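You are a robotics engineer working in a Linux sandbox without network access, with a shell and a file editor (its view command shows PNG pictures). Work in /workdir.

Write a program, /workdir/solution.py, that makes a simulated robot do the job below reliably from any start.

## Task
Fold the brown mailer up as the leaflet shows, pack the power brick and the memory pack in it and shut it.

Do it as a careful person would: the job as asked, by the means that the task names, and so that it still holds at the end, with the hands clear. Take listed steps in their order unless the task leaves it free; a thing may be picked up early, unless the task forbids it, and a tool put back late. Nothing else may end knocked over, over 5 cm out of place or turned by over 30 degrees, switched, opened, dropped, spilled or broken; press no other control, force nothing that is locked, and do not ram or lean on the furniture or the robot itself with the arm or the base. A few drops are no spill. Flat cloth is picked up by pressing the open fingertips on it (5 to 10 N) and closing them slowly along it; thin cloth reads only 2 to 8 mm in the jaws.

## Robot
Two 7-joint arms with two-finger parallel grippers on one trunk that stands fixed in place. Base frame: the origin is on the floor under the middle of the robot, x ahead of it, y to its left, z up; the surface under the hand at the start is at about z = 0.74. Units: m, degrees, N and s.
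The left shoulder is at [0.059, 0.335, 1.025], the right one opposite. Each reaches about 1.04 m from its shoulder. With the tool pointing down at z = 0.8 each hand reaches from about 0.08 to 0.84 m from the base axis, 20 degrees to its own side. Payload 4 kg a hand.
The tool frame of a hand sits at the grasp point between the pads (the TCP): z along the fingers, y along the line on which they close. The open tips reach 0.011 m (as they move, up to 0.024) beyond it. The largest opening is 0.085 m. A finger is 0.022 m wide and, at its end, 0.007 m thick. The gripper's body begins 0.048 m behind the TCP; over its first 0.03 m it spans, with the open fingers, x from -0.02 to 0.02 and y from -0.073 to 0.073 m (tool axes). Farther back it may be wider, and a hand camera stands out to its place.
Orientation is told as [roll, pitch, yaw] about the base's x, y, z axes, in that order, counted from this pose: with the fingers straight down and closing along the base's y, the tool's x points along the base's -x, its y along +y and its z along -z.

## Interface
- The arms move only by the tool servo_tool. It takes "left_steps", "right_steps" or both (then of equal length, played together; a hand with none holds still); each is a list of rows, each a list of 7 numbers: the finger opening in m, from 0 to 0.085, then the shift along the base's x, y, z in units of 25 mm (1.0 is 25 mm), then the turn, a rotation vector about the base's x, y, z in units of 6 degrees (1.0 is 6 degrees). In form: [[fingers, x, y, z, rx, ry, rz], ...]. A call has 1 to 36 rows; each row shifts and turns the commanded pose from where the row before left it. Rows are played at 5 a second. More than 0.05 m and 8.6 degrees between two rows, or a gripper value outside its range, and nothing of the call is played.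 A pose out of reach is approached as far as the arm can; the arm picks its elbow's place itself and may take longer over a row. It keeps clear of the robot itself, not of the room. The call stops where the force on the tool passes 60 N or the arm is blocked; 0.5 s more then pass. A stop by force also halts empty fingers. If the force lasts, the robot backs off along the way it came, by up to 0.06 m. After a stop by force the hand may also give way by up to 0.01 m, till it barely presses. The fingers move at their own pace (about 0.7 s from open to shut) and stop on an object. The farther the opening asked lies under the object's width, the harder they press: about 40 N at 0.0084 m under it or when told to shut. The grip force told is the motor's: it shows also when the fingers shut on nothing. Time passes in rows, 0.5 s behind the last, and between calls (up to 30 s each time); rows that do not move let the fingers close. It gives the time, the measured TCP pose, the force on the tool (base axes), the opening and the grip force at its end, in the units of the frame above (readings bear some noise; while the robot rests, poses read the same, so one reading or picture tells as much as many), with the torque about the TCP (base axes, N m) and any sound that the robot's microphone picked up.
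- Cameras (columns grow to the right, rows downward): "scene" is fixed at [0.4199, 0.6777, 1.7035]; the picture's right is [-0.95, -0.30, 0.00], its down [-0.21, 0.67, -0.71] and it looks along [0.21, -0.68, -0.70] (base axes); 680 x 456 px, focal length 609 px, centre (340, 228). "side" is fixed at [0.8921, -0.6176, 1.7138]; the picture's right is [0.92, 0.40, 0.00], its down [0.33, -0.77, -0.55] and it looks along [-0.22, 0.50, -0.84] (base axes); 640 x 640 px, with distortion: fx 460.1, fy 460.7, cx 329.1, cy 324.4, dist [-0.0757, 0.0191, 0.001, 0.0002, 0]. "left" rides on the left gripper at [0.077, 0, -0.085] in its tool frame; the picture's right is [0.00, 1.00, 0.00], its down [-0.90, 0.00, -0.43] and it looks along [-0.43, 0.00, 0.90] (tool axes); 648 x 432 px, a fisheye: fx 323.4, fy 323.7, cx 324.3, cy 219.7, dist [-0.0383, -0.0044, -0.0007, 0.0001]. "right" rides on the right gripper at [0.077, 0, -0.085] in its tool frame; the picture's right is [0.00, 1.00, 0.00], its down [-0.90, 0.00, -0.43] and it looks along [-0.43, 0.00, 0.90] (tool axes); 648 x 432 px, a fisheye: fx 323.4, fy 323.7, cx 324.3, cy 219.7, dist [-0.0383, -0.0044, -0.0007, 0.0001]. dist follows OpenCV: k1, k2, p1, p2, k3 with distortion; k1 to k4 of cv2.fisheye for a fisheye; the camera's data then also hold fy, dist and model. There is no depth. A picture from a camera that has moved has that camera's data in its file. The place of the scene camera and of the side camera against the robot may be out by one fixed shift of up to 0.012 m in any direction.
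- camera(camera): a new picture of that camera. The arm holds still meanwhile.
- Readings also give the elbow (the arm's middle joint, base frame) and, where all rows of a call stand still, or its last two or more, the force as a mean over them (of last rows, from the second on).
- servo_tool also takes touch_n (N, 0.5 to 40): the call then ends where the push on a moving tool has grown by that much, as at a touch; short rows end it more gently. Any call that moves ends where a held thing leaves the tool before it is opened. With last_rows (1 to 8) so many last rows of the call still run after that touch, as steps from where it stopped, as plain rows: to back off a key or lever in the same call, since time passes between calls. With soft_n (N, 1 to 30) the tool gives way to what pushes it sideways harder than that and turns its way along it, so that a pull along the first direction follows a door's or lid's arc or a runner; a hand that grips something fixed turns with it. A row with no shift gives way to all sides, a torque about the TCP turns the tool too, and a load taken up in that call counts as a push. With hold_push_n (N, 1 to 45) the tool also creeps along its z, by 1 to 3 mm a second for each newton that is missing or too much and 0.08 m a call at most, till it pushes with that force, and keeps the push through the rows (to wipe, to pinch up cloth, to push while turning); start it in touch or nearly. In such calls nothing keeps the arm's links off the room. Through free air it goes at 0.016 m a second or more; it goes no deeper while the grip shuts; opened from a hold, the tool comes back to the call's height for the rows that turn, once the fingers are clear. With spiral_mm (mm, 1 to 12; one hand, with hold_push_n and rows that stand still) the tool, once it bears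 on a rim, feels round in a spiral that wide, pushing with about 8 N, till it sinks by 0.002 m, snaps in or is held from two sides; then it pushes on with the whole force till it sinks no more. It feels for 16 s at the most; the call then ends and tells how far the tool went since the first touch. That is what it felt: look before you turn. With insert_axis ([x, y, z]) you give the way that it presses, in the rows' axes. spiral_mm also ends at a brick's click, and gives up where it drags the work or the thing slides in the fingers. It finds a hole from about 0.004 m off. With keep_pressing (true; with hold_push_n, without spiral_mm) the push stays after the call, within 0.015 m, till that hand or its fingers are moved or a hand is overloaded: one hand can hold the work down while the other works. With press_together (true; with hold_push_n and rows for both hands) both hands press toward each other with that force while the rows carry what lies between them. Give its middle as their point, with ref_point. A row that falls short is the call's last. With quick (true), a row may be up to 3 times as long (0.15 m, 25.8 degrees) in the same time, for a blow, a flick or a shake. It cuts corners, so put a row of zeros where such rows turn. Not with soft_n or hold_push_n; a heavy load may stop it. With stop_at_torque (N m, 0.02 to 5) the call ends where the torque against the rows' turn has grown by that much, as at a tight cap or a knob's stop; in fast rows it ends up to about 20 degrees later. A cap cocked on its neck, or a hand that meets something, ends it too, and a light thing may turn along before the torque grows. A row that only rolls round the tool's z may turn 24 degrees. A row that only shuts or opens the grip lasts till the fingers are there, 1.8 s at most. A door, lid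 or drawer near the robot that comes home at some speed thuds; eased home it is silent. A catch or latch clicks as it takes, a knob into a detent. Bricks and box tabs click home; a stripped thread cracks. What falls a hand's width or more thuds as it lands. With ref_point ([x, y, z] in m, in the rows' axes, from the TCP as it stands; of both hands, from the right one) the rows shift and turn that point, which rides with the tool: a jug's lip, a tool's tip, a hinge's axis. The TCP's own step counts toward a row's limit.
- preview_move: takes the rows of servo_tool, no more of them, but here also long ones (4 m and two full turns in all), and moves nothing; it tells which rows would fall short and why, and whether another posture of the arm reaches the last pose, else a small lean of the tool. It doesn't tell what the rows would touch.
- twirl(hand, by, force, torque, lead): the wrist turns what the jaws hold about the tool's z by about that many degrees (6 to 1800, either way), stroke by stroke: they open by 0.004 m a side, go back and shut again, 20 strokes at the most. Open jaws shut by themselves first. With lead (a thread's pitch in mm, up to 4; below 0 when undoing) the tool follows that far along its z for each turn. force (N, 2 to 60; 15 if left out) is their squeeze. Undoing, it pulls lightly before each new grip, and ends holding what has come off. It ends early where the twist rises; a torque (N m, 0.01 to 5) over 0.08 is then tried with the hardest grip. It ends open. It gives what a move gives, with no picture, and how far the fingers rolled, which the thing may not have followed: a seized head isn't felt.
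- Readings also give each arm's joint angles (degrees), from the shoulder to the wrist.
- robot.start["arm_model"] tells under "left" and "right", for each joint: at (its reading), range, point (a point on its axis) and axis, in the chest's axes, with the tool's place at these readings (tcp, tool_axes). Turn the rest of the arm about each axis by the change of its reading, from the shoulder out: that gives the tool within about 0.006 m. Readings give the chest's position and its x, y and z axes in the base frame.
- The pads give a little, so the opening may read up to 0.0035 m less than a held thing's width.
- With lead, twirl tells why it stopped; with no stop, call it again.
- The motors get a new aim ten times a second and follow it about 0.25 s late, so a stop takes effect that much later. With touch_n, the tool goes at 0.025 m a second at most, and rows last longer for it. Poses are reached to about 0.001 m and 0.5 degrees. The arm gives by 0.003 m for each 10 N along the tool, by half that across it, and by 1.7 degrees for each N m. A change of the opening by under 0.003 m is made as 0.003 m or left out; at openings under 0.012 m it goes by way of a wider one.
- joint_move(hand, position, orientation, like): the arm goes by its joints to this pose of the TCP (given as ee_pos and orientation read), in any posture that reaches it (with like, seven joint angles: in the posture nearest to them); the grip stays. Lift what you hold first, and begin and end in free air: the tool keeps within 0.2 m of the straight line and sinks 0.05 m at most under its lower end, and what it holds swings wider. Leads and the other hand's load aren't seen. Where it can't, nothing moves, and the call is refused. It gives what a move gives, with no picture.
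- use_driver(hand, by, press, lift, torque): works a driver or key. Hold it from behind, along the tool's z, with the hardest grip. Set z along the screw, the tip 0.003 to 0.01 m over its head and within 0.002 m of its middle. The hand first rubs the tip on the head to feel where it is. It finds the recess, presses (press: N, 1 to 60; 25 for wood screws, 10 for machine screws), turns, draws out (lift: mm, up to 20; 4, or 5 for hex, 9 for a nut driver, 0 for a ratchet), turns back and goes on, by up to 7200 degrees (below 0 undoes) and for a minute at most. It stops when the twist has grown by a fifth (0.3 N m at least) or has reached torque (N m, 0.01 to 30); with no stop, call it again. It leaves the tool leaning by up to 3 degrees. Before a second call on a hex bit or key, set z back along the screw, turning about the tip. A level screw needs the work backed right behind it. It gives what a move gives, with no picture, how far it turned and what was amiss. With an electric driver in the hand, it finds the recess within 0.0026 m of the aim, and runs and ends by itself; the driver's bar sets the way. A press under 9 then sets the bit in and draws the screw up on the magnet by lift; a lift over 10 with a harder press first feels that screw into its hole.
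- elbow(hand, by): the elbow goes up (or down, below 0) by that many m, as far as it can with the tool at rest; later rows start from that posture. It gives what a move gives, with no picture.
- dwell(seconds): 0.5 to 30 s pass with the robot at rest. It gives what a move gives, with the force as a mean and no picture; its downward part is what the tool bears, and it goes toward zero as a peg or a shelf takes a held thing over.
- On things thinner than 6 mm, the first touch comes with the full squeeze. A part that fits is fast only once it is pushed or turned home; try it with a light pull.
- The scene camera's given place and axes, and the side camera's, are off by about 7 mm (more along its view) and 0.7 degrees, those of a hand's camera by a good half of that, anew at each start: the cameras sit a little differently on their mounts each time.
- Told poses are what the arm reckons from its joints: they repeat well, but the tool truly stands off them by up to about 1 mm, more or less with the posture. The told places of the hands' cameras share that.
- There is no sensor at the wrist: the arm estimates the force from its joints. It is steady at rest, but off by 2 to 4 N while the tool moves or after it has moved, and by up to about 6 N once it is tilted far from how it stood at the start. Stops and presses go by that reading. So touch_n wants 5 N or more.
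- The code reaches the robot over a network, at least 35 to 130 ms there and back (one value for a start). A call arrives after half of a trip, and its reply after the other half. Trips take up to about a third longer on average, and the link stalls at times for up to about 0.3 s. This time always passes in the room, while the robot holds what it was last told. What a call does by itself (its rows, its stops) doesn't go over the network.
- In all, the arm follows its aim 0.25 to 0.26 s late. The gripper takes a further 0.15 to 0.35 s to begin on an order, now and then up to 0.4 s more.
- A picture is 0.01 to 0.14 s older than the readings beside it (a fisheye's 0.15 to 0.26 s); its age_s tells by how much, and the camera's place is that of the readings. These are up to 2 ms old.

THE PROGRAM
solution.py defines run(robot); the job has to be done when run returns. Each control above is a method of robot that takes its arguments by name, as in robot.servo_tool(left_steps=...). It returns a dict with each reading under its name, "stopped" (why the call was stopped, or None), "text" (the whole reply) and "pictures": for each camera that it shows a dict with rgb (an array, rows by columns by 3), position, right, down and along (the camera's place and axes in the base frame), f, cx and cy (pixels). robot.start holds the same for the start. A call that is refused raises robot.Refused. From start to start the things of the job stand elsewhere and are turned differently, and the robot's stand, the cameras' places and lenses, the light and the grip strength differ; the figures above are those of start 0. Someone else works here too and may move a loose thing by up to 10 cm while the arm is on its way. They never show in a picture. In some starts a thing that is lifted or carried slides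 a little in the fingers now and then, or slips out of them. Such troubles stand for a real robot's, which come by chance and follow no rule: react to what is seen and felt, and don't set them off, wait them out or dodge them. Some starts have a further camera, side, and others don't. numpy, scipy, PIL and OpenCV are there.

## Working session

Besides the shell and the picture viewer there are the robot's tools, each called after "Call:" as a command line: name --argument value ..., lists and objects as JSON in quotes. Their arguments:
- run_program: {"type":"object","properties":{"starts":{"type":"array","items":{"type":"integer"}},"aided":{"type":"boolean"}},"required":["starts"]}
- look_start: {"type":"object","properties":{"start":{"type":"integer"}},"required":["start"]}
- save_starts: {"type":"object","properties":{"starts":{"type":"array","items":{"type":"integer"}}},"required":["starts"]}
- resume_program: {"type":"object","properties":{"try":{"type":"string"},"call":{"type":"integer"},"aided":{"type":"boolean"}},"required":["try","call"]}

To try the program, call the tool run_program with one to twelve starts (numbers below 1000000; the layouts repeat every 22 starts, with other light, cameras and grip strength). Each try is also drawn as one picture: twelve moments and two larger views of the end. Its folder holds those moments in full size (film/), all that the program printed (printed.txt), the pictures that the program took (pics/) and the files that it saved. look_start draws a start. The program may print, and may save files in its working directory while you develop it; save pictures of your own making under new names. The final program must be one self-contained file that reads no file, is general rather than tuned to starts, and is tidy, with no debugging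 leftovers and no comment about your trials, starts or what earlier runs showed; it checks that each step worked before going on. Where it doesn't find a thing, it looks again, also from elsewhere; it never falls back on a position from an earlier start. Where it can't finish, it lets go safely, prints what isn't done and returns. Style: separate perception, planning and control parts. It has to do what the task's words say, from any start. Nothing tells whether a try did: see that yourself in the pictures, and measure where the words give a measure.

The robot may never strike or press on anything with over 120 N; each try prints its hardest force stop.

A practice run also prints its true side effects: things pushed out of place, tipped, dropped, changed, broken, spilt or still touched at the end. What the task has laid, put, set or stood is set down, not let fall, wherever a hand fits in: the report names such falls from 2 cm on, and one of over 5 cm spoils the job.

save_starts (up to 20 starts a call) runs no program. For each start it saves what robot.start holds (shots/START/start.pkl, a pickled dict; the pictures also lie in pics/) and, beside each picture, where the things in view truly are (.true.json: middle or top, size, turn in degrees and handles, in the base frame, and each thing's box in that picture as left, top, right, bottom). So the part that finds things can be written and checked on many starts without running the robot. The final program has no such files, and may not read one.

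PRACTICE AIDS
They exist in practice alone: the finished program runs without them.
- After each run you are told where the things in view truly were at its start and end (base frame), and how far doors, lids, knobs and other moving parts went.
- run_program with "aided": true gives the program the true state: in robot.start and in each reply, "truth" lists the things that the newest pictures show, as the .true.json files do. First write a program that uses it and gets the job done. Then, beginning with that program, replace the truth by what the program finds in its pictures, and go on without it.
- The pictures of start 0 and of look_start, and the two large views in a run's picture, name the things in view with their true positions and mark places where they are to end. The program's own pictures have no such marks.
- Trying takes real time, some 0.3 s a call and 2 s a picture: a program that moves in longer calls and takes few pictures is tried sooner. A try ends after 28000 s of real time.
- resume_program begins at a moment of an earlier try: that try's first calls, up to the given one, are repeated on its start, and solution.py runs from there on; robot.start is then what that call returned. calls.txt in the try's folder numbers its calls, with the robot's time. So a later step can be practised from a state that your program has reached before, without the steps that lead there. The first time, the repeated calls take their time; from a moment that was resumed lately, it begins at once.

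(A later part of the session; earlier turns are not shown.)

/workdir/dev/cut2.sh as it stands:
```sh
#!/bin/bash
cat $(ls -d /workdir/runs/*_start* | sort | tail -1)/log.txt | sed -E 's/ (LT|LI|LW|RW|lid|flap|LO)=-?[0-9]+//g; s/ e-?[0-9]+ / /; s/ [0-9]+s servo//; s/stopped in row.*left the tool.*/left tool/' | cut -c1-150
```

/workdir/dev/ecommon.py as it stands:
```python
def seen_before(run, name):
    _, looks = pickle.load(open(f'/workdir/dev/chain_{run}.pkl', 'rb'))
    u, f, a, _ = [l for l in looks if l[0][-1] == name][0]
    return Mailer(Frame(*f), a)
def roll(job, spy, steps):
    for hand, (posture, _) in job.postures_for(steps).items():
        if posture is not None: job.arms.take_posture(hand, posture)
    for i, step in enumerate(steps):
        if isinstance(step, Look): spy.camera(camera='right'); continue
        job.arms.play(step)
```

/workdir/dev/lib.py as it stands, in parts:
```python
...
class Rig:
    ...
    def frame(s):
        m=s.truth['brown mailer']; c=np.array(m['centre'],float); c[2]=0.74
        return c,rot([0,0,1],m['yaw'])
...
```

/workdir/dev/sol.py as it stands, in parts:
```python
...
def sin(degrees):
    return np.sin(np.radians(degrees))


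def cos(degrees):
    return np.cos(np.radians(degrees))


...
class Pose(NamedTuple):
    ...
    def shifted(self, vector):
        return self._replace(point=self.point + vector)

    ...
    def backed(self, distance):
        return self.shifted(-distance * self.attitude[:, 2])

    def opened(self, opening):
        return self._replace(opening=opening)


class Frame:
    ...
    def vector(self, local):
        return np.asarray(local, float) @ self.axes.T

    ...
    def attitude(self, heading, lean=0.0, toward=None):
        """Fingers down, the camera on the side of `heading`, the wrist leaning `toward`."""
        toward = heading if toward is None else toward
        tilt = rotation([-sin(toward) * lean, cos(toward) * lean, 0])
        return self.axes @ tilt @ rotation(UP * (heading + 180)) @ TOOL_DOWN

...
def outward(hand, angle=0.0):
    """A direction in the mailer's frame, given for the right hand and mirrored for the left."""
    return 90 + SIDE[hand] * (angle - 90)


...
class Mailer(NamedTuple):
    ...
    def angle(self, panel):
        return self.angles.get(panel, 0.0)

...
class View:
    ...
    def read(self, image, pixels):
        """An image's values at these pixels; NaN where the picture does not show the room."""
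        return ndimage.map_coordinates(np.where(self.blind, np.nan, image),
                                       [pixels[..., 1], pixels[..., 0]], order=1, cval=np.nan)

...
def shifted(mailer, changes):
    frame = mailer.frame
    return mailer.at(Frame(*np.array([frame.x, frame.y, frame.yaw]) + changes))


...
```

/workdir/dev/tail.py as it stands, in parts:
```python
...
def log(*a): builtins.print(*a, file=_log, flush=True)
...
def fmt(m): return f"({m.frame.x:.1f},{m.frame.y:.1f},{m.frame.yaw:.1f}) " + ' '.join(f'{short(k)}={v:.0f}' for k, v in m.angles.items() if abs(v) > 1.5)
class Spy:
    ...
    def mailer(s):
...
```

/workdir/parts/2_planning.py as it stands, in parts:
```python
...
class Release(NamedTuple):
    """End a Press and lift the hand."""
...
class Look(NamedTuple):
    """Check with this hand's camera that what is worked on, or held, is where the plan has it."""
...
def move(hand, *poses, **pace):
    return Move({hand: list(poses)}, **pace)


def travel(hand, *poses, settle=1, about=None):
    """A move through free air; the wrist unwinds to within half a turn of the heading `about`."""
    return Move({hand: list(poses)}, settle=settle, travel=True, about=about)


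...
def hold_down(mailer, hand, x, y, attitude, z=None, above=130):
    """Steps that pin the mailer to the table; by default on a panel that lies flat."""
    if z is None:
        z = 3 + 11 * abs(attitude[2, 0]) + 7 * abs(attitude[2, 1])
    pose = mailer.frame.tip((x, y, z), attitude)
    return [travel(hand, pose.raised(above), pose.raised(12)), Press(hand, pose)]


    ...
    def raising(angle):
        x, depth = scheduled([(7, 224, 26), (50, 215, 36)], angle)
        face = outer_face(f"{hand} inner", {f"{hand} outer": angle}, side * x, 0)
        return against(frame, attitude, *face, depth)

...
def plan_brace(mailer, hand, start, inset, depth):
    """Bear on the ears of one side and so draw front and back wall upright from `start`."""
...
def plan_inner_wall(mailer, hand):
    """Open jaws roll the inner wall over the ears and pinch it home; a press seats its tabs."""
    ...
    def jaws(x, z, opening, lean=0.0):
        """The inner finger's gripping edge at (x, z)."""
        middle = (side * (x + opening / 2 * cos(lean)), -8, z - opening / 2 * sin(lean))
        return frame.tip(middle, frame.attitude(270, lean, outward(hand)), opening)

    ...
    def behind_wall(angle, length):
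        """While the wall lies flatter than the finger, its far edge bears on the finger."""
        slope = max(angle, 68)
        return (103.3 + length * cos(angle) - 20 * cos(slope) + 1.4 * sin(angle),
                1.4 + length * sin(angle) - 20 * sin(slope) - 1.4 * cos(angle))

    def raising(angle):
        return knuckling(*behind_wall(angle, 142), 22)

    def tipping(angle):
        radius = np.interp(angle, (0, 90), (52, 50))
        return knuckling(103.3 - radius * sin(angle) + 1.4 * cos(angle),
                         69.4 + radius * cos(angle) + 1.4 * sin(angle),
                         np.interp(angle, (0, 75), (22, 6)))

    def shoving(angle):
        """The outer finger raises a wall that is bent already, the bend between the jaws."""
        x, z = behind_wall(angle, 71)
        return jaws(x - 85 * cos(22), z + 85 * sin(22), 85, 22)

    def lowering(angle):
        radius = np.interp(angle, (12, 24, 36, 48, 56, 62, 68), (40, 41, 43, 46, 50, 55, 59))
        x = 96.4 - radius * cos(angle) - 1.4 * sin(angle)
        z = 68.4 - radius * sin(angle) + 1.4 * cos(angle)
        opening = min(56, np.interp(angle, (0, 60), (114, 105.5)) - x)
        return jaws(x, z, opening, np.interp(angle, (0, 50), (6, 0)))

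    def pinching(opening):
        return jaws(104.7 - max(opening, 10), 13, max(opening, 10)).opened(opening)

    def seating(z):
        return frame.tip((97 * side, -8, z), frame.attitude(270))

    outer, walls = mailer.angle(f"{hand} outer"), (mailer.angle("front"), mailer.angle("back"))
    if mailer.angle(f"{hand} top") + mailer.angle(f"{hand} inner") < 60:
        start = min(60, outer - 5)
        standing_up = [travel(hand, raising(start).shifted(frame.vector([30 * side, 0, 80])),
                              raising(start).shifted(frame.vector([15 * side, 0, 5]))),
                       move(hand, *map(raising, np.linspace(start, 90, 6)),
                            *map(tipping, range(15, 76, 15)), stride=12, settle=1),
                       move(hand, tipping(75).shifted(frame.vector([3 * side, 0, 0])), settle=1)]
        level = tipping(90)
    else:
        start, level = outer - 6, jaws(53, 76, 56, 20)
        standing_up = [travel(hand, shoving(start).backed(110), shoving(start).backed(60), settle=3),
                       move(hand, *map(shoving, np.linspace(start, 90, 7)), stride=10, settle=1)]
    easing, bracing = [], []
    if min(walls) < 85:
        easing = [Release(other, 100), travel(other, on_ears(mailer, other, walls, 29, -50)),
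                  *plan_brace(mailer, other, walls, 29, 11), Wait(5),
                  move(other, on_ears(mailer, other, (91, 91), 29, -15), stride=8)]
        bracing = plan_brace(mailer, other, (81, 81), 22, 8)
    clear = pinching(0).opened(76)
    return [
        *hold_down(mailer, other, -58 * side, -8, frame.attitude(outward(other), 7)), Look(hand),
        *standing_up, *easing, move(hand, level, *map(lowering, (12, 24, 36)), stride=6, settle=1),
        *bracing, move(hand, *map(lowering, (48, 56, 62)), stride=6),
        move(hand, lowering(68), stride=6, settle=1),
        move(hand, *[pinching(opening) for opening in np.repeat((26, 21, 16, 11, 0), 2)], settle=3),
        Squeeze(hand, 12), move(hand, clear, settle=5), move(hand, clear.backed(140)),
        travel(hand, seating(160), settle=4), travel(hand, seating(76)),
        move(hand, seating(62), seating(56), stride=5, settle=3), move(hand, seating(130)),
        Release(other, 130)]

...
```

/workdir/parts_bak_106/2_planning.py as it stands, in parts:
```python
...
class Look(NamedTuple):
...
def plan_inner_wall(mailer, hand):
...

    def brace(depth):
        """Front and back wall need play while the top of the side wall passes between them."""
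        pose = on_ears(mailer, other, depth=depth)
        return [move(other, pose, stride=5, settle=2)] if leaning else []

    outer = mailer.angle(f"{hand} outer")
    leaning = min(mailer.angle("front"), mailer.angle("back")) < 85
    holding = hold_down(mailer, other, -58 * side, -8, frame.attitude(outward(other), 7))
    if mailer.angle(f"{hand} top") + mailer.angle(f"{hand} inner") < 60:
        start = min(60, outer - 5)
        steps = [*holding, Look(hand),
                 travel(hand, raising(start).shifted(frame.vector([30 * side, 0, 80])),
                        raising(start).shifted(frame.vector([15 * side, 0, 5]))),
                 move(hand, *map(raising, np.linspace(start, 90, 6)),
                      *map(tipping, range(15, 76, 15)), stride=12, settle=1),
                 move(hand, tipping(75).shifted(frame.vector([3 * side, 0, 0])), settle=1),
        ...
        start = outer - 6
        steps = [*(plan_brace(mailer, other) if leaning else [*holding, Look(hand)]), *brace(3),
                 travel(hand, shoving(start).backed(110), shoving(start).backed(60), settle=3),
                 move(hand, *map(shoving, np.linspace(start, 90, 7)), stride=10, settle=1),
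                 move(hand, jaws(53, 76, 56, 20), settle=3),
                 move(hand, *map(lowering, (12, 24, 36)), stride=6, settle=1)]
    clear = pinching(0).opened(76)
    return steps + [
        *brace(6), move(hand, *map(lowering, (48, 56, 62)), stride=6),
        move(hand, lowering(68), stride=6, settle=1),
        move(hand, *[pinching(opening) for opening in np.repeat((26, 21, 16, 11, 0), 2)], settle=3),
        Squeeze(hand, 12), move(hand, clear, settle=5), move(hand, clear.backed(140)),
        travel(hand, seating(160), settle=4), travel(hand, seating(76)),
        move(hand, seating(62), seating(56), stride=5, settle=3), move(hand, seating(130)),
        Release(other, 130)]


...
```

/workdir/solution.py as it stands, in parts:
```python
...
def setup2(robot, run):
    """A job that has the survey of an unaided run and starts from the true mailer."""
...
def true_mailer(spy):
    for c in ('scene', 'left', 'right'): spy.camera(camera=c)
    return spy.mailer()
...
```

```bash
cd /workdir; cat runs/114_start166/out.txt
```

```text
V0 dy+0.0 free 83.2/83.1 | 88.9/86.6 f8 g+2 RT72 box551.0
V1 dy+0.0 free 82.4/82.5 | 87.1/85.4 f10 g+1 RT72 box551.0
V2 dy+0.0 free 81.6/81.4 | 88.2/85.4 f11 g+2 RT72 box551.1
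V3 dy+0.0 free 81.4/81.4 | 84.5/83.1 f7 g+1 RT73 | 84.8/87.1 f9 g-0 RT73 box551.0
V5 dy+0.0 free 82.7/82.5 | 84.6/84.3 f11 g+1 RT73 | 88.0/87.1 f11 g-1 RT73 | 90.0/89.4 f11 g-2 RT73 box551.0
V6 dy+0.0 free 84.1/84.3 | 84.1/84.3 f11 g+1 RT73 | 84.9/86.6 f11 g+1 RT74 | 85.4/88.3 f14 g+1 RT74 box551.0
V7 dy+0.0 free 85.1/85.4 | 85.1/84.8 f7 g+1 RT74 | 89.4/87.7 f7 g-2 RT74 | 90.6/88.9 f7 g-2 RT74 box551.0
V0 dy-2.5 free 85.6/85.4 | 87.7/86.6 f9 g+1 RT74 box551.1
V1 dy-2.5 free 86.0/86.0 | 88.9/87.1 f9 g+1 RT74 box551.0
V2 dy-2.5 free 86.6/86.6 | 89.4/87.7 f13 g+1 RT74 box551.0
V3 dy-2.5 free 85.5/85.4 | 87.5/85.4 f8 g+1 RT74 | 89.4/88.9 f8 g-2 RT74 box551.0
V5 dy-2.5 free 85.5/85.4 | 85.8/85.4 f10 g+1 RT74 | 90.0/88.3 f11 g-2 RT74 | 89.4/89.4 f10 g-2 RT74 box551.0
V6 dy-2.5 free 85.3/85.4 | 85.2/85.4 f9 g+2 RT73 | 86.0/87.7 f9 g+2 RT73 | 88.3/90.0 f10 g-1 RT73 box551.0
V7 dy-2.5 free 85.0/84.8 | 85.5/84.8 f6 g+1 RT73 | 89.4/88.3 f6 g-2 RT73 | 91.1/88.9 f7 g-2 RT73 box551.0
V0 dy+2.5 free 85.0/84.8 | 87.1/86.6 f10 g+1 RT73 box551.0
V1 dy+2.5 free 85.0/84.8 | 87.6/85.4 f11 g+1 RT73 box551.1
V2 dy+2.5 free 85.1/84.8 | 88.2/85.4 f13 g+1 RT73 box551.1
V3 dy+2.5 free 84.7/84.8 | 86.5/84.3 f7 g+1 RT72 | 88.5/87.1 f8 g-3 RT73 box551.6
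V5 dy+2.5 free 84.4/84.3 | 85.8/84.3 f11 g+1 RT72 | 87.9/86.0 f12 g-2 RT72 | 88.4/87.7 f11 g-0 RT72 box551.6
V6 dy+2.5 free 83.9/83.7 | 83.7/83.7 f9 g+1 RT72 | 83.8/84.8 f12 g+1 RT72 | 83.3/87.1 f14 g-0 RT72 box551.8
V7 dy+2.5 free 83.1/83.1 | 84.5/83.1 f7 g+1 RT72 | 88.2/86.6 f6 g-3 RT72 | 88.9/87.7 f5 g-1 RT72 box551.8
```

```bash
cd /workdir && cp parts_bak_106/2_planning.py parts/2_planning.py && python - <<'E'
p='parts/2_planning.py'; s=open(p).read()
a=s.index('    def shoving(angle):'); b=s.index('    def lowering(angle):')
s=s[:a]+'''    def backing(x, z, opening, lean):
        """The outer finger's gripping edge at (x, z)."""
        return jaws(x - opening * cos(lean), z + opening * sin(lean), opening, lean)

    def shoving(angle):
        """The outer finger raises a wall that is bent already, the bend between the jaws."""
        return backing(*behind_wall(angle, 71), 85, 22)

    def creasing(z, opening):
        """The outer finger keeps the wall up while the inner one bends its top strip down."""
        return backing(104.7, z, opening, 45)

'''+s[b:]
a=s.index('    holding = hold_down(mailer, other, -58 * side'); b=s.index('        *brace(6), move(hand, *map(lowering, (48, 56, 62)), stride=6),')
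s=s[:a]+'''    if mailer.angle(f"{hand} top") + mailer.angle(f"{hand} inner") < 60:
        start = min(60, outer - 5)
        standing_up = [travel(hand, raising(start).shifted(frame.vector([30 * side, 0, 80])),
                              raising(start).shifted(frame.vector([15 * side, 0, 5]))),
                       move(hand, *map(raising, np.linspace(start, 90, 6)),
                            *map(tipping, range(15, 76, 15)), stride=12, settle=1),
                       move(hand, tipping(75).shifted(frame.vector([3 * side, 0, 0])), settle=1)]
        bending = [move(hand, tipping(90), *map(lowering, (12, 24, 36)), stride=6, settle=1)]
    else:
        start = shoving(outer - 6)
        standing_up = [travel(hand, start.backed(110), start.backed(60), settle=3),
                       move(hand, *map(shoving, np.linspace(outer - 6, 90, 7)), stride=10, settle=1)]
        bending = [*[move(hand, creasing(z, opening), stride=4, settle=3)
                     for z, opening in ((56, 70), (58, 42), (61, 26), (61, 15), (54, 15), (60, 42))],
                   move(hand, jaws(53, 76, 56, 20), settle=3),
                   move(hand, *map(lowering, (12, 24, 36)), stride=6, settle=1)]
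    clear = pinching(0).opened(76)
    return [
        *hold_down(mailer, other, -58 * side, -8, frame.attitude(outward(other), 7)), Look(hand),
        *standing_up, *([Release(other, 100), *plan_brace(mailer, other)] if leaning else []),
        *brace(-1), *bending,
'''+s[b:]
open(p,'w').write(s)
E
cat dev/ecommon.py - > dev/e166f.py <<'F'
def run(robot):
    spy, job = setup2(robot, '106_start166')
    job.mailer = seen_before('106_start166', '370_right')
    log('true', fmt(true_mailer(spy))); log('seen', fmt(job.mailer))
    roll(job, spy, plan_inner_wall(job.mailer, 'right'))
    log('end', fmt(true_mailer(spy)))
F
bash dev/exp.sh 1 < dev/e166f.py
```

```text
(no output)
```

Call:
resume_program --try "106_start166" --call 279 --aided true

```text
start 166: the program crashed; ended at 715 s after 16 calls; force stops 0; side effects: mailer right side is still touched; picture: runs/115_start166/film.png
truly, at the start (base frame, m): brown mailer middle [0.523, 0.04, 0.741], turned -88.0 degrees; power brick middle [0.686, 0.352, 0.752], turned -131.0 degrees; brown mailer inside top [0.527, 0.04, 0.743], turned -88.0 degrees; memory pack middle [0.709, -0.197, 0.749], turned -4.0 degrees; brown mailer left inner wall middle [0.517, 0.251, 0.741], turned to 0.0 degrees (shut 90.0, open 0.0); brown mailer left wall top middle [0.518, 0.215, 0.741], turned to 0.0 degrees (shut 90.0, open 0.0); brown mailer left outer wall middle [0.519, 0.177, 0.741], turned to 0.0 degrees (shut 90.0, open 0.0); brown mailer left front ear middle [0.425, 0.164, 0.741], turned to -0.0 degrees (shut 90.0, open 0.0); brown mailer right inner wall middle [0.53, -0.172, 0.741], turned to 0.0 degrees (shut 90.0, open 0.0); brown mailer right wall top middle [0.529, -0.135,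 0.741], turned to 0.0 degrees (shut 90.0, open 0.0); brown mailer left back ear middle [0.614, 0.17, 0.741], turned to 0.0 degrees (shut 90.0, open 0.0); brown mailer right outer wall middle [0.528, -0.098, 0.741], turned to 0.0 degrees (shut 90.0, open 0.0); brown mailer right front ear middle [0.433, -0.091, 0.741], turned to -0.0 degrees (shut 90.0, open 0.0); brown mailer right back ear middle [0.621, -0.085, 0.741], turned to 0.0 degrees (shut 90.0, open 0.0); brown mailer front wall middle [0.428, 0.037, 0.741], turned to 0.0 degrees (shut 90.0, open 0.0); brown mailer left lid wing middle [0.71, 0.163, 0.741], turned to 0.0 degrees (shut 90.0, open 0.0)
truly, at the end (base frame, m): brown mailer middle [0.554, 0.09, 0.741], turned -92.0 degrees; power brick middle [0.724, 0.42, 0.752], turned 52.0 degrees; brown mailer inside top [0.558, 0.09, 0.743], turned -92.0 degrees; memory pack middle [0.723, -0.308, 0.749], turned 137.0 degrees; brown mailer right inner wall middle [0.552, -0.014, 0.817], turned to 61.2 degrees (shut 90.0, open 0.0); brown mailer right wall top middle [0.551, -0.047, 0.804], turned to 41.9 degrees (shut 90.0, open 0.0); brown mailer right front ear middle [0.51, -0.011, 0.779], turned to 84.7 degrees (shut 90.0, open 0.0); brown mailer right outer wall middle [0.551, -0.031, 0.771], turned to 59.8 degrees (shut 90.0, open 0.0); brown mailer left front ear middle [0.516, 0.194, 0.779], turned to 84.1 degrees (shut 90.0, open 0.0); brown mailer right back ear middle [0.595, -0.013, 0.78], turned to 85.5 degrees (shut 90.0, open 0.0); brown mailer left back ear middle [0.601, 0.19, 0.78], turned to 86.0 degrees (shut 90.0, open 0.0); brown mailer left outer wall middle [0.558, 0.221, 0.762], turned to 36.5 degrees (shut 90.0, open 0.0);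 brown mailer left wall top middle [0.559, 0.251, 0.784], turned to 1.0 degrees (shut 90.0, open 0.0); brown mailer front wall middle [0.486, 0.092, 0.775], turned to 78.2 degrees (shut 90.0, open 0.0); brown mailer back wall middle [0.625, 0.088, 0.774], turned to 74.3 degrees (shut 90.0, open 0.0); brown mailer right lid wing middle [0.648, -0.03, 0.865], turned to 0.1 degrees (shut 90.0, open 0.0)
truly, parts that move: brown mailer left inner wall turns from 90 (shut) to 0 (open) degrees: 0 at the start, 0 to 1.1 on the way, 1.1 at the end; brown mailer left wall top turns from 90 (shut) to 0 (open) degrees: 0 at the start, 0 to 1.1 on the way, 1 at the end; brown mailer left outer wall turns from 90 (shut) to 0 (open) degrees: 0 at the start, 0 to 36.5 on the way, 36.5 at the end; brown mailer left front ear turns from 90 (shut) to 0 (open) degrees: -0 at the start, -0 to 84.1 on the way, 84.1 at the end; brown mailer right inner wall turns from 90 (shut) to 0 (open) degrees: 0 at the start, 0 to 61.4 on the way, 61.2 at the end; brown mailer right wall top turns from 90 (shut) to 0 (open) degrees: 0 at the start, 0 to 42.2 on the way, 41.9 at the end; brown mailer left back ear turns from 90 (shut) to 0 (open) degrees: 0 at the start, 0 to 86 on the way, 86 at the end; brown mailer right outer wall turns from 90 (shut) to 0 (open) degrees: 0 at the start, 0 to 87.8 on the way, 59.8 at the end
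Traceback (most recent call last):
  File "solution.py", line 2432, in run
    roll(job, spy, plan_inner_wall(job.mailer, 'right'))
    ~~~~^^^^^^^^^^^^^^^^^^^^^^^^^^^^^^^^^^^^^^^^^^^^^^^^
  File "solution.py", line 2427, in roll
    job.arms.play(step)
    ~~~~~~~~~~~~~^^^^^^
  File "solution.py", line 1803, in play
    raise Trouble(f"the {step.hand} hand did not land on the card")
<run_path>.Trouble: the left hand did not land on the card
```

```bash
cd /workdir; bash dev/cut2.sh
```

```text
true (551.0,59.3,-89.0) LFE=84 LBE=86 RFE=85 RO=51 RT=42 RI=61 front=78 back=76
seen (549.9,59.0,-89.2) front=79 back=74 LFE=83 LBE=85 RFE=85 RBE=85 RO=50 RT=56 RI=48
[4] L22(-57,-10,16) f[0,1,2] g0 | (551.3,59.4,-89.4) front=79 back=76 LFE=84 LBE=86 RFE=85 RBE=86 RO=51 RT=42 RI=61
[5] L6(-58,-9,3) f[-1,-3,14] g0 | 
[6] L4(-58,-9,3) f[-2,-6,27] g0 | 
[7] L3(-57,-9,3) f[0,-1,24] g0 | 
[9] R36(133,-8,102) f[0,0,1] g85 | (551.4,59.4,-89.3)
[10] R4(133,-8,103) f[0,0,1] g85 | 
[11] R14(66,-10,68) f[0,-1,0] g85 | front=78 RFE=89 RBE=89 RO=88
[12] L4(-28,-13,23) f[-1,1,0] g0 | (554.6,88.4,-91.4) back=75 RFE=85 RBE=86 RO=61
[13] L3(-28,-13,103) f[0,1,0] g0 | (554.6,88.6,-91.4) back=74
[14] L3(-70,-6,122) f[1,1,1] g82 | (554.6,88.9,-91.3) RO=60
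[15] L5(-71,-6,83) f[0,0,1] g82 | (554.3,89.4,-91.4)
[16] L6(-69,-5,60) f[1,1,2] g82 | (554.4,90.0,-91.5)
```

```bash
cd /workdir && python - <<'E'
p='parts/2_planning.py'; s=open(p).read()
a=s.index('        start = shoving(outer - 6)'); b=s.index('    clear = pinching(0).opened(76)')
s=s[:a]+'''        start = shoving(outer - 6)
        bearing_on = [move(hand, jaws(53, 76, 56, 20), settle=3),
                      move(hand, *map(lowering, (12, 24, 36)), stride=6, settle=1)]
        standing_up = [travel(hand, start.backed(110), start.backed(60), settle=3),
                       move(hand, *map(shoving, np.linspace(outer - 6, 90, 7)), stride=10, settle=1),
                       *bearing_on]
        bending = [*[move(hand, creasing(z, opening), stride=4, settle=3)
                     for z, opening in ((48, 36), (57, 24), (60, 15), (54, 15), (58, 42))],
                   *bearing_on]
'''+s[b:]
open(p,'w').write(s)
E
bash dev/exp.sh 1 < dev/e166f.py
```

```text
(no output)
```

Call:
resume_program --try "106_start166" --call 279 --aided true

```text
start 166: the program crashed; ended at 762 s after 45 calls; force stops 1, the hardest at 63 N; side effects: mailer right roll is still touched; mailer right inner is still touched; picture: runs/116_start166/film.png
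truly, at the start (base frame, m): brown mailer middle [0.523, 0.04, 0.741], turned -88.0 degrees; power brick middle [0.686, 0.352, 0.752], turned -131.0 degrees; brown mailer inside top [0.527, 0.04, 0.743], turned -88.0 degrees; memory pack middle [0.709, -0.197, 0.749], turned -4.0 degrees; brown mailer left inner wall middle [0.517, 0.251, 0.741], turned to 0.0 degrees (shut 90.0, open 0.0); brown mailer left wall top middle [0.518, 0.215, 0.741], turned to 0.0 degrees (shut 90.0, open 0.0); brown mailer left outer wall middle [0.519, 0.177, 0.741], turned to 0.0 degrees (shut 90.0, open 0.0); brown mailer left front ear middle [0.425, 0.164, 0.741], turned to -0.0 degrees (shut 90.0, open 0.0); brown mailer right inner wall middle [0.53, -0.172, 0.741], turned to 0.0 degrees (shut 90.0, open 0.0); brown mailer right wall top middle [0.529, -0.135, 0.741], turned to 0.0 degrees (shut 90.0, open 0.0); brown mailer left back ear middle [0.614, 0.17, 0.741], turned to 0.0 degrees (shut 90.0, open 0.0); brown mailer right outer wall middle [0.528, -0.098, 0.741], turned to 0.0 degrees (shut 90.0, open 0.0); brown mailer right front ear middle [0.433, -0.091, 0.741], turned to -0.0 degrees (shut 90.0, open 0.0); brown mailer right back ear middle [0.621, -0.085, 0.741], turned to 0.0 degrees (shut 90.0, open 0.0); brown mailer front wall middle [0.428, 0.037, 0.741], turned to 0.0 degrees (shut 90.0, open 0.0); brown mailer left lid wing middle [0.71, 0.163, 0.741], turned to 0.0 degrees (shut 90.0, open 0.0)
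truly, at the end (base frame, m): brown mailer middle [0.554, 0.095, 0.741], turned -90.0 degrees; power brick middle [0.724, 0.42, 0.752], turned 52.0 degrees; brown mailer inside top [0.558, 0.095, 0.743], turned -90.0 degrees; memory pack middle [0.723, -0.308, 0.749], turned 137.0 degrees; brown mailer right inner wall middle [0.553, 0.006, 0.811], turned to 69.8 degrees (shut 90.0, open 0.0); brown mailer right wall top middle [0.553, -0.029, 0.809], turned to 40.3 degrees (shut 90.0, open 0.0); brown mailer right outer wall middle [0.553, -0.019, 0.774], turned to 71.0 degrees (shut 90.0, open 0.0); brown mailer left front ear middle [0.513, 0.197, 0.779], turned to 86.9 degrees (shut 90.0, open 0.0); brown mailer right front ear middle [0.513, -0.001, 0.779], turned to 97.7 degrees (shut 90.0, open 0.0); brown mailer left back ear middle [0.595, 0.197, 0.779], turned to 86.1 degrees (shut 90.0, open 0.0); brown mailer right back ear middle [0.597, 0.006, 0.779], turned to 114.2 degrees (shut 90.0, open 0.0); brown mailer left outer wall middle [0.554, 0.226, 0.762], turned to 37.0 degrees (shut 90.0, open 0.0); brown mailer front wall middle [0.486, 0.095, 0.775], turned to 79.2 degrees (shut 90.0, open 0.0); brown mailer right lid wing middle [0.642, -0.022, 0.867], turned to 0.1 degrees (shut 90.0, open 0.0); brown mailer left wall top middle [0.554, 0.256, 0.785], turned to 0.9 degrees (shut 90.0, open 0.0); brown mailer back wall middle [0.622, 0.095, 0.775], turned to 78.4 degrees (shut 90.0, open 0.0)
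truly, parts that move: brown mailer left inner wall turns from 90 (shut) to 0 (open) degrees: 0 at the start, 0 to 1.1 on the way, 1 at the end; brown mailer left wall top turns from 90 (shut) to 0 (open) degrees: 0 at the start, 0 to 1.1 on the way, 0.9 at the end; brown mailer left outer wall turns from 90 (shut) to 0 (open) degrees: 0 at the start, 0 to 37 on the way, 37 at the end; brown mailer left front ear turns from 90 (shut) to 0 (open) degrees: -0 at the start, -0 to 90.3 on the way, 86.9 at the end; brown mailer right inner wall turns from 90 (shut) to 0 (open) degrees: 0 at the start, 0 to 102.6 on the way, 69.8 at the end; brown mailer right wall top turns from 90 (shut) to 0 (open) degrees: 0 at the start, 0 to 48.1 on the way, 40.3 at the end; brown mailer left back ear turns from 90 (shut) to 0 (open) degrees: 0 at the start, 0 to 88.3 on the way, 86.1 at the end; brown mailer right outer wall turns from 90 (shut) to 0 (open) degrees: 0 at the start, 0 to 89.9 on the way, 71 at the end
Traceback (most recent call last):
  File "solution.py", line 2434, in run
    roll(job, spy, plan_inner_wall(job.mailer, 'right'))
    ~~~~^^^^^^^^^^^^^^^^^^^^^^^^^^^^^^^^^^^^^^^^^^^^^^^^
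  File "solution.py", line 2429, in roll
    job.arms.play(step)
    ~~~~~~~~~~~~~^^^^^^
  File "solution.py", line 1790, in play
    self.move(step)
    ~~~~~~~~~^^^^^^
  File "solution.py", line 1815, in move
    done = self.servo_clear_of_wall({hand: (poses + poses[-1:] * step.settle)[:MOST_ROWS]
  File "solution.py", line 1831, in servo_clear_of_wall
    return self.servo(rows)
           ~~~~~~~~~~^^^^^^
  File "solution.py", line 1865, in servo
    raise Trouble(stopped)
<run_path>.Trouble: stopped in row 5 (right hand): the force on the tool passed its limit at 63 N (the readings are from after the stop); the commanded pose is now the measured one
```

```bash
cd /workdir; bash dev/cut2.sh | tail -n +8
```

```text
[10] R4(133,-8,103) f[0,1,0] g85 | 
[11] R14(66,-10,68) f[0,0,1] g85 | front=78 RFE=89 RBE=89 RO=88
[12] R4(80,-10,66) f[2,0,-2] g56 | back=75 RO=87
[13] R8(81,-9,49) f[0,-2,7] g49 | back=76 RFE=90 RBE=95 RO=90 RT=18 RI=103
[14] L4(-58,-9,23) f[-1,0,0] g0 | (551.2,58.0,-89.3) back=77 RFE=89 RBE=89 RO=88 RT=36 RI=92
[15] L3(-59,-9,104) f[1,1,1] g0 | (551.3,57.6,-89.5) RT=39 RI=89
[16] L3(-102,-0,122) f[1,1,1] g82 | (551.1,57.7,-89.4) RT=41 RI=87
[17] L5(-103,1,83) f[0,0,2] g82 | (551.1,57.4,-89.5) RT=42 RI=86
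[18] L6(-102,2,66) f[0,1,9] g84 | front=86 back=82 RO=86 RT=46 RI=83
[19] L2(-102,2,65) f[0,0,7] g76 | front=88 back=85 LFE=85 RI=82
[20] L2(-102,1,64) f[0,-1,9] g69 | front=90 back=88 RO=87
[21] L2(-102,0,64) f[0,-3,12] g60 | back=90 LBE=87 RO=86
[22] L2(-101,-0,63) f[0,-3,13] g53 | front=91 back=91 LFE=86 LBE=88
[23] L2(-101,-1,63) f[1,-2,16] g47 | 
[24] 730s dwell | LFE=87
[25] L4(-101,-3,75) f[0,1,1] g50 | (551.1,58.4,-89.5) front=82 back=81 LFE=85 LBE=87 RT=47
   ! left tool
[26] L1(-102,-2,82) f[1,1,1] g50 | RT=48
[27] L5(-102,-3,82) f[1,0,1] g85 | 
[28] L6(-101,0,66) f[-1,0,13] g88 | front=87 back=83 LFE=86
[29] L2(-101,1,65) f[-2,0,14] g82 | front=90 back=85 RI=81
[30] L2(-100,0,65) f[-1,0,14] g80 | LFE=87 LBE=88
[31] L2(-100,-0,64) f[-1,-1,16] g70 | front=91 back=89
[32] L2(-100,-1,64) f[-1,-1,15] g68 | back=90
[33] L2(-100,-2,64) f[-2,-3,18] g62 | back=91 LFE=88
[34] L5(-102,-3,67) f[0,1,1] g61 | (551.3,58.5,-89.2) front=85 back=82 LFE=86 LBE=86
   ! left tool
[35] L3(-102,-2,68) f[0,1,2] g63 | front=83
[36] R11(97,-9,60) f[-1,1,1] g35 | (551.0,63.7,-89.0) back=78 LFE=89 RFE=88 RBE=87 RO=81 RT=44 RI=68 tilt1
[37] R5(109,-10,65) f[0,1,-1] g24 | (551.3,71.0,-89.0) back=76 LFE=90 RFE=87 RBE=86 RO=76 RT=42 RI=66
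[38] 750s elbow R0(109,-10,65) f[0,1,0] g24 | (551.0,71.3,-89.0) RBE=85 RI=65
[39] R4(113,-9,67) f[0,2,7] g17 | (551.3,72.3,-89.0) front=79 LFE=87 RFE=86 RO=75 RT=38 RI=70
[40] R5(113,-9,67) f[2,-1,17] g17 | 
[41] R8(120,-9,72) f[0,1,2] g42 | (552.8,89.0,-90.0) back=75 RFE=85 RBE=86 RO=60 RT=41 RI=61
[42] R8(115,-9,67) f[0,1,3] g56 | (553.2,94.6,-90.5) back=74 RBE=88 RO=56 RT=45 RI=67
[43] R8(105,-9,71) f[-6,-6,40] g52 | (553.4,94.4,-90.3) front=78 back=76 RFE=91 RBE=107 RO=66 RT=32 RI=79
[44] L4(-65,-7,60) f[0,0,1] g63 | front=79
[45] R6(106,-6,71) f[3,2,5] g37 | (553.6,95.0,-90.2) back=78 RFE=98 RBE=114 RO=71 RT=40 RI=70
   ! stopped in row 5 (right hand): the force on the tool passed its limit at 63 N (the readings are from after the stop); the commanded pose is now t
```

```bash
cd /workdir && python - <<'E'
p='parts/2_planning.py'; s=open(p).read()
a=s.index('        start = shoving(outer - 6)'); b=s.index('    clear = pinching(0).opened(76)')
s=s[:a]+'''        start, astride = shoving(outer - 6), move(hand, jaws(53, 76, 56, 20), settle=3)
        standing_up = [travel(hand, start.backed(110), start.backed(60), settle=3),
                       move(hand, *map(shoving, np.linspace(outer - 6, 90, 7)), stride=10, settle=1),
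                       astride, move(hand, *map(lowering, (12, 24)), stride=6, settle=1)]
        bending = [*brace(6),
                   *[move(hand, creasing(z, opening), stride=4, settle=3)
                     for z, opening in ((48, 36), (57, 24), (60, 15), (54, 15), (58, 42))],
                   astride, move(hand, *map(lowering, (12, 24, 36)), stride=6, settle=1)]
'''+s[b:]
open(p,'w').write(s)
E
bash dev/exp.sh 1 < dev/e166f.py
```

```text
(no output)
```

Call:
resume_program --try "106_start166" --call 279 --aided true

```text
start 166: the program ran to its end; ended at 788 s after 59 calls; force stops 0; side effects: none; picture: runs/117_start166/film.png
truly, at the start (base frame, m): brown mailer middle [0.523, 0.04, 0.741], turned -88.0 degrees; power brick middle [0.686, 0.352, 0.752], turned -131.0 degrees; brown mailer inside top [0.527, 0.04, 0.743], turned -88.0 degrees; memory pack middle [0.709, -0.197, 0.749], turned -4.0 degrees; brown mailer left inner wall middle [0.517, 0.251, 0.741], turned to 0.0 degrees (shut 90.0, open 0.0); brown mailer left wall top middle [0.518, 0.215, 0.741], turned to 0.0 degrees (shut 90.0, open 0.0); brown mailer left outer wall middle [0.519, 0.177, 0.741], turned to 0.0 degrees (shut 90.0, open 0.0); brown mailer left front ear middle [0.425, 0.164, 0.741], turned to -0.0 degrees (shut 90.0, open 0.0); brown mailer right inner wall middle [0.53, -0.172, 0.741], turned to 0.0 degrees (shut 90.0, open 0.0); brown mailer right wall top middle [0.529, -0.135, 0.741], turned to 0.0 degrees (shut 90.0, open 0.0); brown mailer left back ear middle [0.614, 0.17, 0.741], turned to 0.0 degrees (shut 90.0, open 0.0); brown mailer right outer wall middle [0.528, -0.098, 0.741], turned to 0.0 degrees (shut 90.0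, open 0.0); brown mailer right front ear middle [0.433, -0.091, 0.741], turned to -0.0 degrees (shut 90.0, open 0.0); brown mailer right back ear middle [0.621, -0.085, 0.741], turned to 0.0 degrees (shut 90.0, open 0.0); brown mailer front wall middle [0.428, 0.037, 0.741], turned to 0.0 degrees (shut 90.0, open 0.0); brown mailer left lid wing middle [0.71, 0.163, 0.741], turned to 0.0 degrees (shut 90.0, open 0.0)
truly, at the end (base frame, m): brown mailer middle [0.552, 0.059, 0.741], turned -89.0 degrees; power brick middle [0.724, 0.42, 0.752], turned 52.0 degrees; brown mailer inside top [0.556, 0.059, 0.743], turned -89.0 degrees; memory pack middle [0.723, -0.308, 0.749], turned 137.0 degrees; brown mailer right inner wall middle [0.553, -0.055, 0.814], turned to 64.4 degrees (shut 90.0, open 0.0); brown mailer right wall top middle [0.554, -0.086, 0.798], turned to 42.2 degrees (shut 90.0, open 0.0); brown mailer right lid wing middle [0.647, -0.057, 0.866], turned to 0.1 degrees (shut 90.0, open 0.0); brown mailer right front ear middle [0.512, -0.044, 0.779], turned to 84.7 degrees (shut 90.0, open 0.0); brown mailer right back ear middle [0.596, -0.042, 0.78], turned to 85.5 degrees (shut 90.0, open 0.0); brown mailer right outer wall middle [0.553, -0.065, 0.768], turned to 51.2 degrees (shut 90.0, open 0.0); brown mailer left lid wing middle [0.646, 0.178, 0.866], turned to -1.4 degrees (shut 90.0, open 0.0); brown mailer lid middle [0.646, 0.06, 0.865], turned to -1.1 degrees (shut 90.0, open 0.0); brown mailer tuck flap middle [0.669, 0.061, 0.953], turned to 0.9 degrees (shut 90.0, open 0.0); brown mailer front wall middle [0.484, 0.059, 0.775], turned to 78.7 degrees (shut 90.0, open 0.0); brown mailer left inner wall middle [0.55, 0.25, 0.805],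 turned to 1.0 degrees (shut 90.0, open 0.0); brown mailer back wall middle [0.622, 0.06, 0.775], turned to 75.9 degrees (shut 90.0, open 0.0)
truly, parts that move: brown mailer left inner wall turns from 90 (shut) to 0 (open) degrees: 0 at the start, 0 to 1.1 on the way, 1 at the end; brown mailer left wall top turns from 90 (shut) to 0 (open) degrees: 0 at the start, 0 to 1.1 on the way, 0.9 at the end; brown mailer left outer wall turns from 90 (shut) to 0 (open) degrees: 0 at the start, 0 to 35.9 on the way, 35.5 at the end; brown mailer left front ear turns from 90 (shut) to 0 (open) degrees: -0 at the start, -0 to 89.5 on the way, 84.9 at the end; brown mailer right inner wall turns from 90 (shut) to 0 (open) degrees: 0 at the start, 0 to 111.2 on the way, 64.4 at the end; brown mailer right wall top turns from 90 (shut) to 0 (open) degrees: 0 at the start, 0 to 68.9 on the way, 42.2 at the end; brown mailer left back ear turns from 90 (shut) to 0 (open) degrees: 0 at the start, 0 to 89.9 on the way, 85.9 at the end; brown mailer right outer wall turns from 90 (shut) to 0 (open) degrees: 0 at the start, 0 to 90 on the way, 51.2 at the end
```

```bash
cd /workdir; bash dev/cut2.sh | tail -n +9
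```

```text
[11] R14(66,-10,69) f[1,1,0] g85 | front=78 RFE=89 RBE=89 RO=88
[12] R4(80,-10,66) f[1,0,0] g56 | back=75 RO=87
[13] R6(83,-9,54) f[-3,0,4] g51 | (551.6,59.4,-89.3) back=76 RFE=88 RBE=88 RO=85 RT=24 RI=93
[14] L4(-57,-8,24) f[1,1,1] g0 | (551.4,59.4,-89.3) RO=86 RT=26 RI=92
[15] L3(-59,-9,104) f[1,1,2] g0 | (551.3,57.6,-89.5) RT=32 RI=87
[16] L3(-102,1,122) f[0,1,1] g82 | (551.1,57.4,-89.5) RT=34 RI=84
[17] L5(-103,0,83) f[1,1,3] g82 | (551.1,56.9,-89.4) RT=36 RI=82
[18] L6(-102,3,65) f[-2,1,10] g84 | front=87 back=82 LFE=86 RFE=89 RBE=89 RT=44 RI=76
[19] L2(-102,2,65) f[-1,0,10] g79 | back=84 LBE=87
[20] L2(-101,2,65) f[0,0,10] g71 | (551.0,57.0,-89.0) front=89 back=87 LFE=87
[21] L2(-101,2,63) f[1,-2,12] g61 | front=91 back=89 LBE=88 RI=75
[22] L2(-101,1,63) f[0,-3,13] g57 | front=92 back=91 LFE=88
[23] L2(-101,2,62) f[1,-2,14] g47 | back=92
[24] 733s dwell | RT=45
[25] L4(-101,-1,76) f[0,0,2] g48 | (551.1,58.4,-89.5) front=80 back=79 LFE=85 LBE=87 RFE=88 RBE=88 RO=85
   ! left tool
[26] L1(-102,-2,81) f[0,2,2] g48 | 
[27] L5(-102,-3,82) f[0,1,2] g85 | 
[28] L6(-101,1,66) f[-1,0,12] g88 | front=87 back=83 RFE=89 RBE=89 RT=46
[29] L2(-101,1,65) f[-1,1,12] g85 | front=88 back=84 LFE=86
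[30] L2(-101,1,64) f[0,0,12] g77 | (551.0,58.3,-89.0) front=91 back=87 LBE=88 RI=74
[31] L2(-101,0,64) f[0,-1,12] g73 | back=88
[32] L2(-100,-0,64) f[0,-2,15] g67 | back=90 LFE=87
[33] L2(-100,-2,64) f[1,-2,15] g64 | (551.0,58.3,-90.0) front=92 LFE=88 LBE=89
[34] L5(-102,-1,66) f[1,0,1] g62 | (551.0,58.3,-89.0) front=86 back=87 LFE=85 LBE=87
   ! left tool
[35] L3(-101,-2,67) f[1,0,2] g62 | (551.3,58.6,-89.5) back=80 LBE=86 RBE=88
[36] L4(-101,-1,65) f[0,-1,8] g63 | front=89 back=82 LFE=86 LBE=87
[37] R11(92,-10,61) f[1,1,0] g37 | (552.0,58.7,-89.0) front=90 back=83 LBE=88 RBE=89 RO=87 RT=42 RI=62
[38] 755s elbow R0(92,-10,61) f[1,1,1] g37 | LBE=87
[39] R5(97,-8,65) f[1,1,0] g24 | (551.3,59.0,-90.0) LFE=90 LBE=90 RO=85 RT=50 RI=78 tilt2
[40] R4(98,-10,65) f[-3,1,-1] g20 | (552.0,57.3,-89.0) back=84 LFE=88 LBE=88 RO=87 RT=38 RI=100
[41] R5(99,-10,60) f[1,3,4] g19 | (552.0,57.7,-89.0) LFE=86 LBE=87 RT=37 RI=103
[42] R8(90,-8,73) f[1,0,0] g42 | (551.7,58.0,-90.0) LFE=87 LBE=88 RO=86 RT=38 RI=62 tilt2
[43] R8(79,-9,67) f[4,2,0] g56 | RI=61
[44] R8(84,-9,44) f[1,-1,1] g49 | (551.6,58.1,-89.8) LFE=86 LBE=87 RO=85 RT=52 RI=77
[45] L3(-101,-3,64) f[1,-1,6] g63 | 
[46] R6(87,-9,20) f[0,0,2] g37 | (551.6,58.3,-89.7) RFE=90 RO=88 RT=62 RI=91
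[47] R3(90,-9,14) f[1,-1,0] g33 | (551.6,58.8,-89.6) LBE=86 RO=89 RT=63 RI=95
[48] R13(100,-10,13) f[-2,-1,1] g9 | (552.1,59.4,-89.5) RBE=90 RO=90 RT=69 RI=111
[49] R6(101,-10,23) f[1,1,2] g77 | RFE=89 RBE=89 RO=87 RT=58 RI=88
[50] R4(100,-11,163) f[-1,-2,1] g77 | (552.3,59.4,-89.4) LFE=85 RT=42 RI=64
[51] R5(98,-11,160) f[0,0,1] g0 | 
[52] R4(97,-10,76) f[1,0,1] g0 | (552.0,59.3,-89.0) RFE=87 RBE=86 RO=51 RT=45 RI=70
[53] R8(91,-10,71) f[0,-6,23] g0 | RBE=95 RO=56 RT=44 RI=73
[54] R2(97,-11,130) f[0,0,3] g0 | (552.4,59.6,-89.0) RBE=86 RT=42 RI=64
[55] L3(-100,-2,84) f[-1,0,1] g62 | (552.0,59.3,-89.0) front=78 back=76 RFE=85 RO=51
[56] L4(-100,-3,193) f[0,1,1] g62 | (552.3,59.3,-89.5) front=79
end (552.3,59.3,-89.5) front=79 back=76 LFE=85 LBE=86 RFE=85 RBE=86 RO=51 RT=42 RI=64
```

```bash
cd /workdir && cp dev/solution_106.py solution.py && ls dev | head -100 && ls dev/parts* parts* 2>/dev/null; wc -l solution.py; cat dev/build.py; cat dev/exp.sh; cat dev/cut2.sh
```

```text
__pycache__
all_find.sh
build.py
cam.py
cand.py
chain_102_start152.pkl
chain_102_start154.pkl
chain_106_start166.pkl
chainfull.py
cut2.sh
cutlog.sh
data.py
dry.py
e166.py
e166b.py
e166c.py
e166d.py
e166e.py
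e166f.py
ecommon.py
exp.sh
fake.py
finds.py
geo.py
grid.py
joints.py
kin.py
last.sh
last4.py
lib.py
lid_exp.py
lid_exp2.py
lid_exp3.py
lid_exp4.py
lid_exp5.py
lidcheck.pkl
lidcheck.py
lidlook.py
margins.py
model.py
mont.py
ops.py
ops_bak1.py
plot.py
replay.py
roof.py
seg.sh
sheet.py
show.sh
sol.py
solution_094.py
solution_106.py
stress.py
summ.py
summary.py
t_find.py
t_find2.py
t_held.py
t_inbox.py
t_item.py
t_items.py
t_layers.py
t_null.py
t_ref.py
t_ref2.py
t_ref3.py
t_show.py
t_support.py
t_survey.py
tables.json
tail.py
parts:
0_geometry.py
1_perception.py
2_planning.py
3_items.py
4_control.py
5_job.py

parts_bak_054:
0_geometry.py
1_perception.py
2_planning.py
3_items.py
4_control.py
5_job.py

parts_bak_068:
0_geometry.py
1_perception.py
2_planning.py
3_items.py
4_control.py
5_job.py

parts_bak_070:
0_geometry.py
1_perception.py
2_planning.py
3_items.py
4_control.py
5_job.py

parts_bak_078:
0_geometry.py
1_perception.py
2_planning.py
3_items.py
4_control.py
5_job.py

parts_bak_088:
0_geometry.py
1_perception.py
2_planning.py
3_items.py
4_control.py
5_job.py

parts_bak_094:
0_geometry.py
1_perception.py
2_planning.py
3_items.py
4_control.py
5_job.py

parts_bak_106:
0_geometry.py
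1_perception.py
2_planning.py
3_items.py
4_control.py
5_job.py
2251 solution.py
import sys,glob
# build.py final | dev [truth 0/1] [first] [last]
src=''.join(open(f).read() for f in sorted(glob.glob('/workdir/parts/*.py')))
a=sys.argv[1:]
if a[0]!='final':
    t,f,l=(list(map(int,a[1:]))+[1,0,9][len(a)-1:])
    src+=f'\nTRUTH,FIRST,LAST={t},{f},{l}\n'+open('/workdir/dev/tail.py').read()
open('/workdir/solution.py' if a[0] in('final','dev') else f'/workdir/dev/{a[0]}.py','w').write(src)
#!/bin/bash
# exp.sh : dev build with the run function from stdin
cd /workdir; python dev/build.py dev ${1:-2} 0 9
cat >> solution.py <<'F'

def setup(robot, run, n):
    """A job in the state of find number n of that run."""
    spy = Spy(robot); job = logged(Job(spy)); job.eyes = TruthEyes(); job.eyes.spy = spy; job.eyes.layout = layout_of_run()
    f = [f for f in map(json.loads, open(f'/workdir/runs/{run}/finds.jsonl')) if f['n'] <= n][-1]
    job.mailer = Mailer(Frame(*f['frame']), f['angles']); job.eyes.mounts = {h: np.array(v) for h, v in f['mounts'].items()}
    import sys; sys.path.insert(0, '/workdir/dev'); import cam, glob
    for h in HANDS: job.eyes.view(h, cam.load([p for p in sorted(glob.glob(f'/workdir/runs/{run}/pics/*_{h}.png')) if '/000_' not in p][0]))
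    job.table = job.eyes.find_table(None, None); job.arms.wall = job.table.right
    return spy, job
def setup2(robot, run):
    """A job that has the survey of an unaided run and starts from the true mailer."""
    spy = Spy(robot); job = logged(Job(spy)); job.eyes = TruthEyes(); job.eyes.spy = spy; job.eyes.layout = layout_of_run()
    import sys; sys.path.insert(0, '/workdir/dev'); import cam, glob
    files = [p for p in sorted(glob.glob(f'/workdir/runs/{run}/pics/*.png')) if '/000_' not in p][:10]
    views = [job.eyes.view(p[:-4].split('_')[-1], cam.load(p)) for p in files]
    blank = Eyes.calibrate(job.eyes, views, job.eyes.find_blank(views[:4]))
    job.table = Eyes.find_table(job.eyes, views, blank); job.arms.wall = job.table.right
    return spy, job
def true_mailer(spy):
    for c in ('scene', 'left', 'right'): spy.camera(camera=c)
    return spy.mailer()
def snap(spy, *cams):
    for c in cams: spy.camera(camera=c)
    log('   SNAP', fmt(spy.mailer()))
F
cat >> solution.py
#!/bin/bash
cat $(ls -d /workdir/runs/*_start* | sort | tail -1)/log.txt | sed -E 's/ (LT|LI|LW|RW|lid|flap|LO)=-?[0-9]+//g; s/ e-?[0-9]+ / /; s/ [0-9]+s servo//; s/stopped in row.*left the tool.*/left tool/' | cut -c1-150
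```

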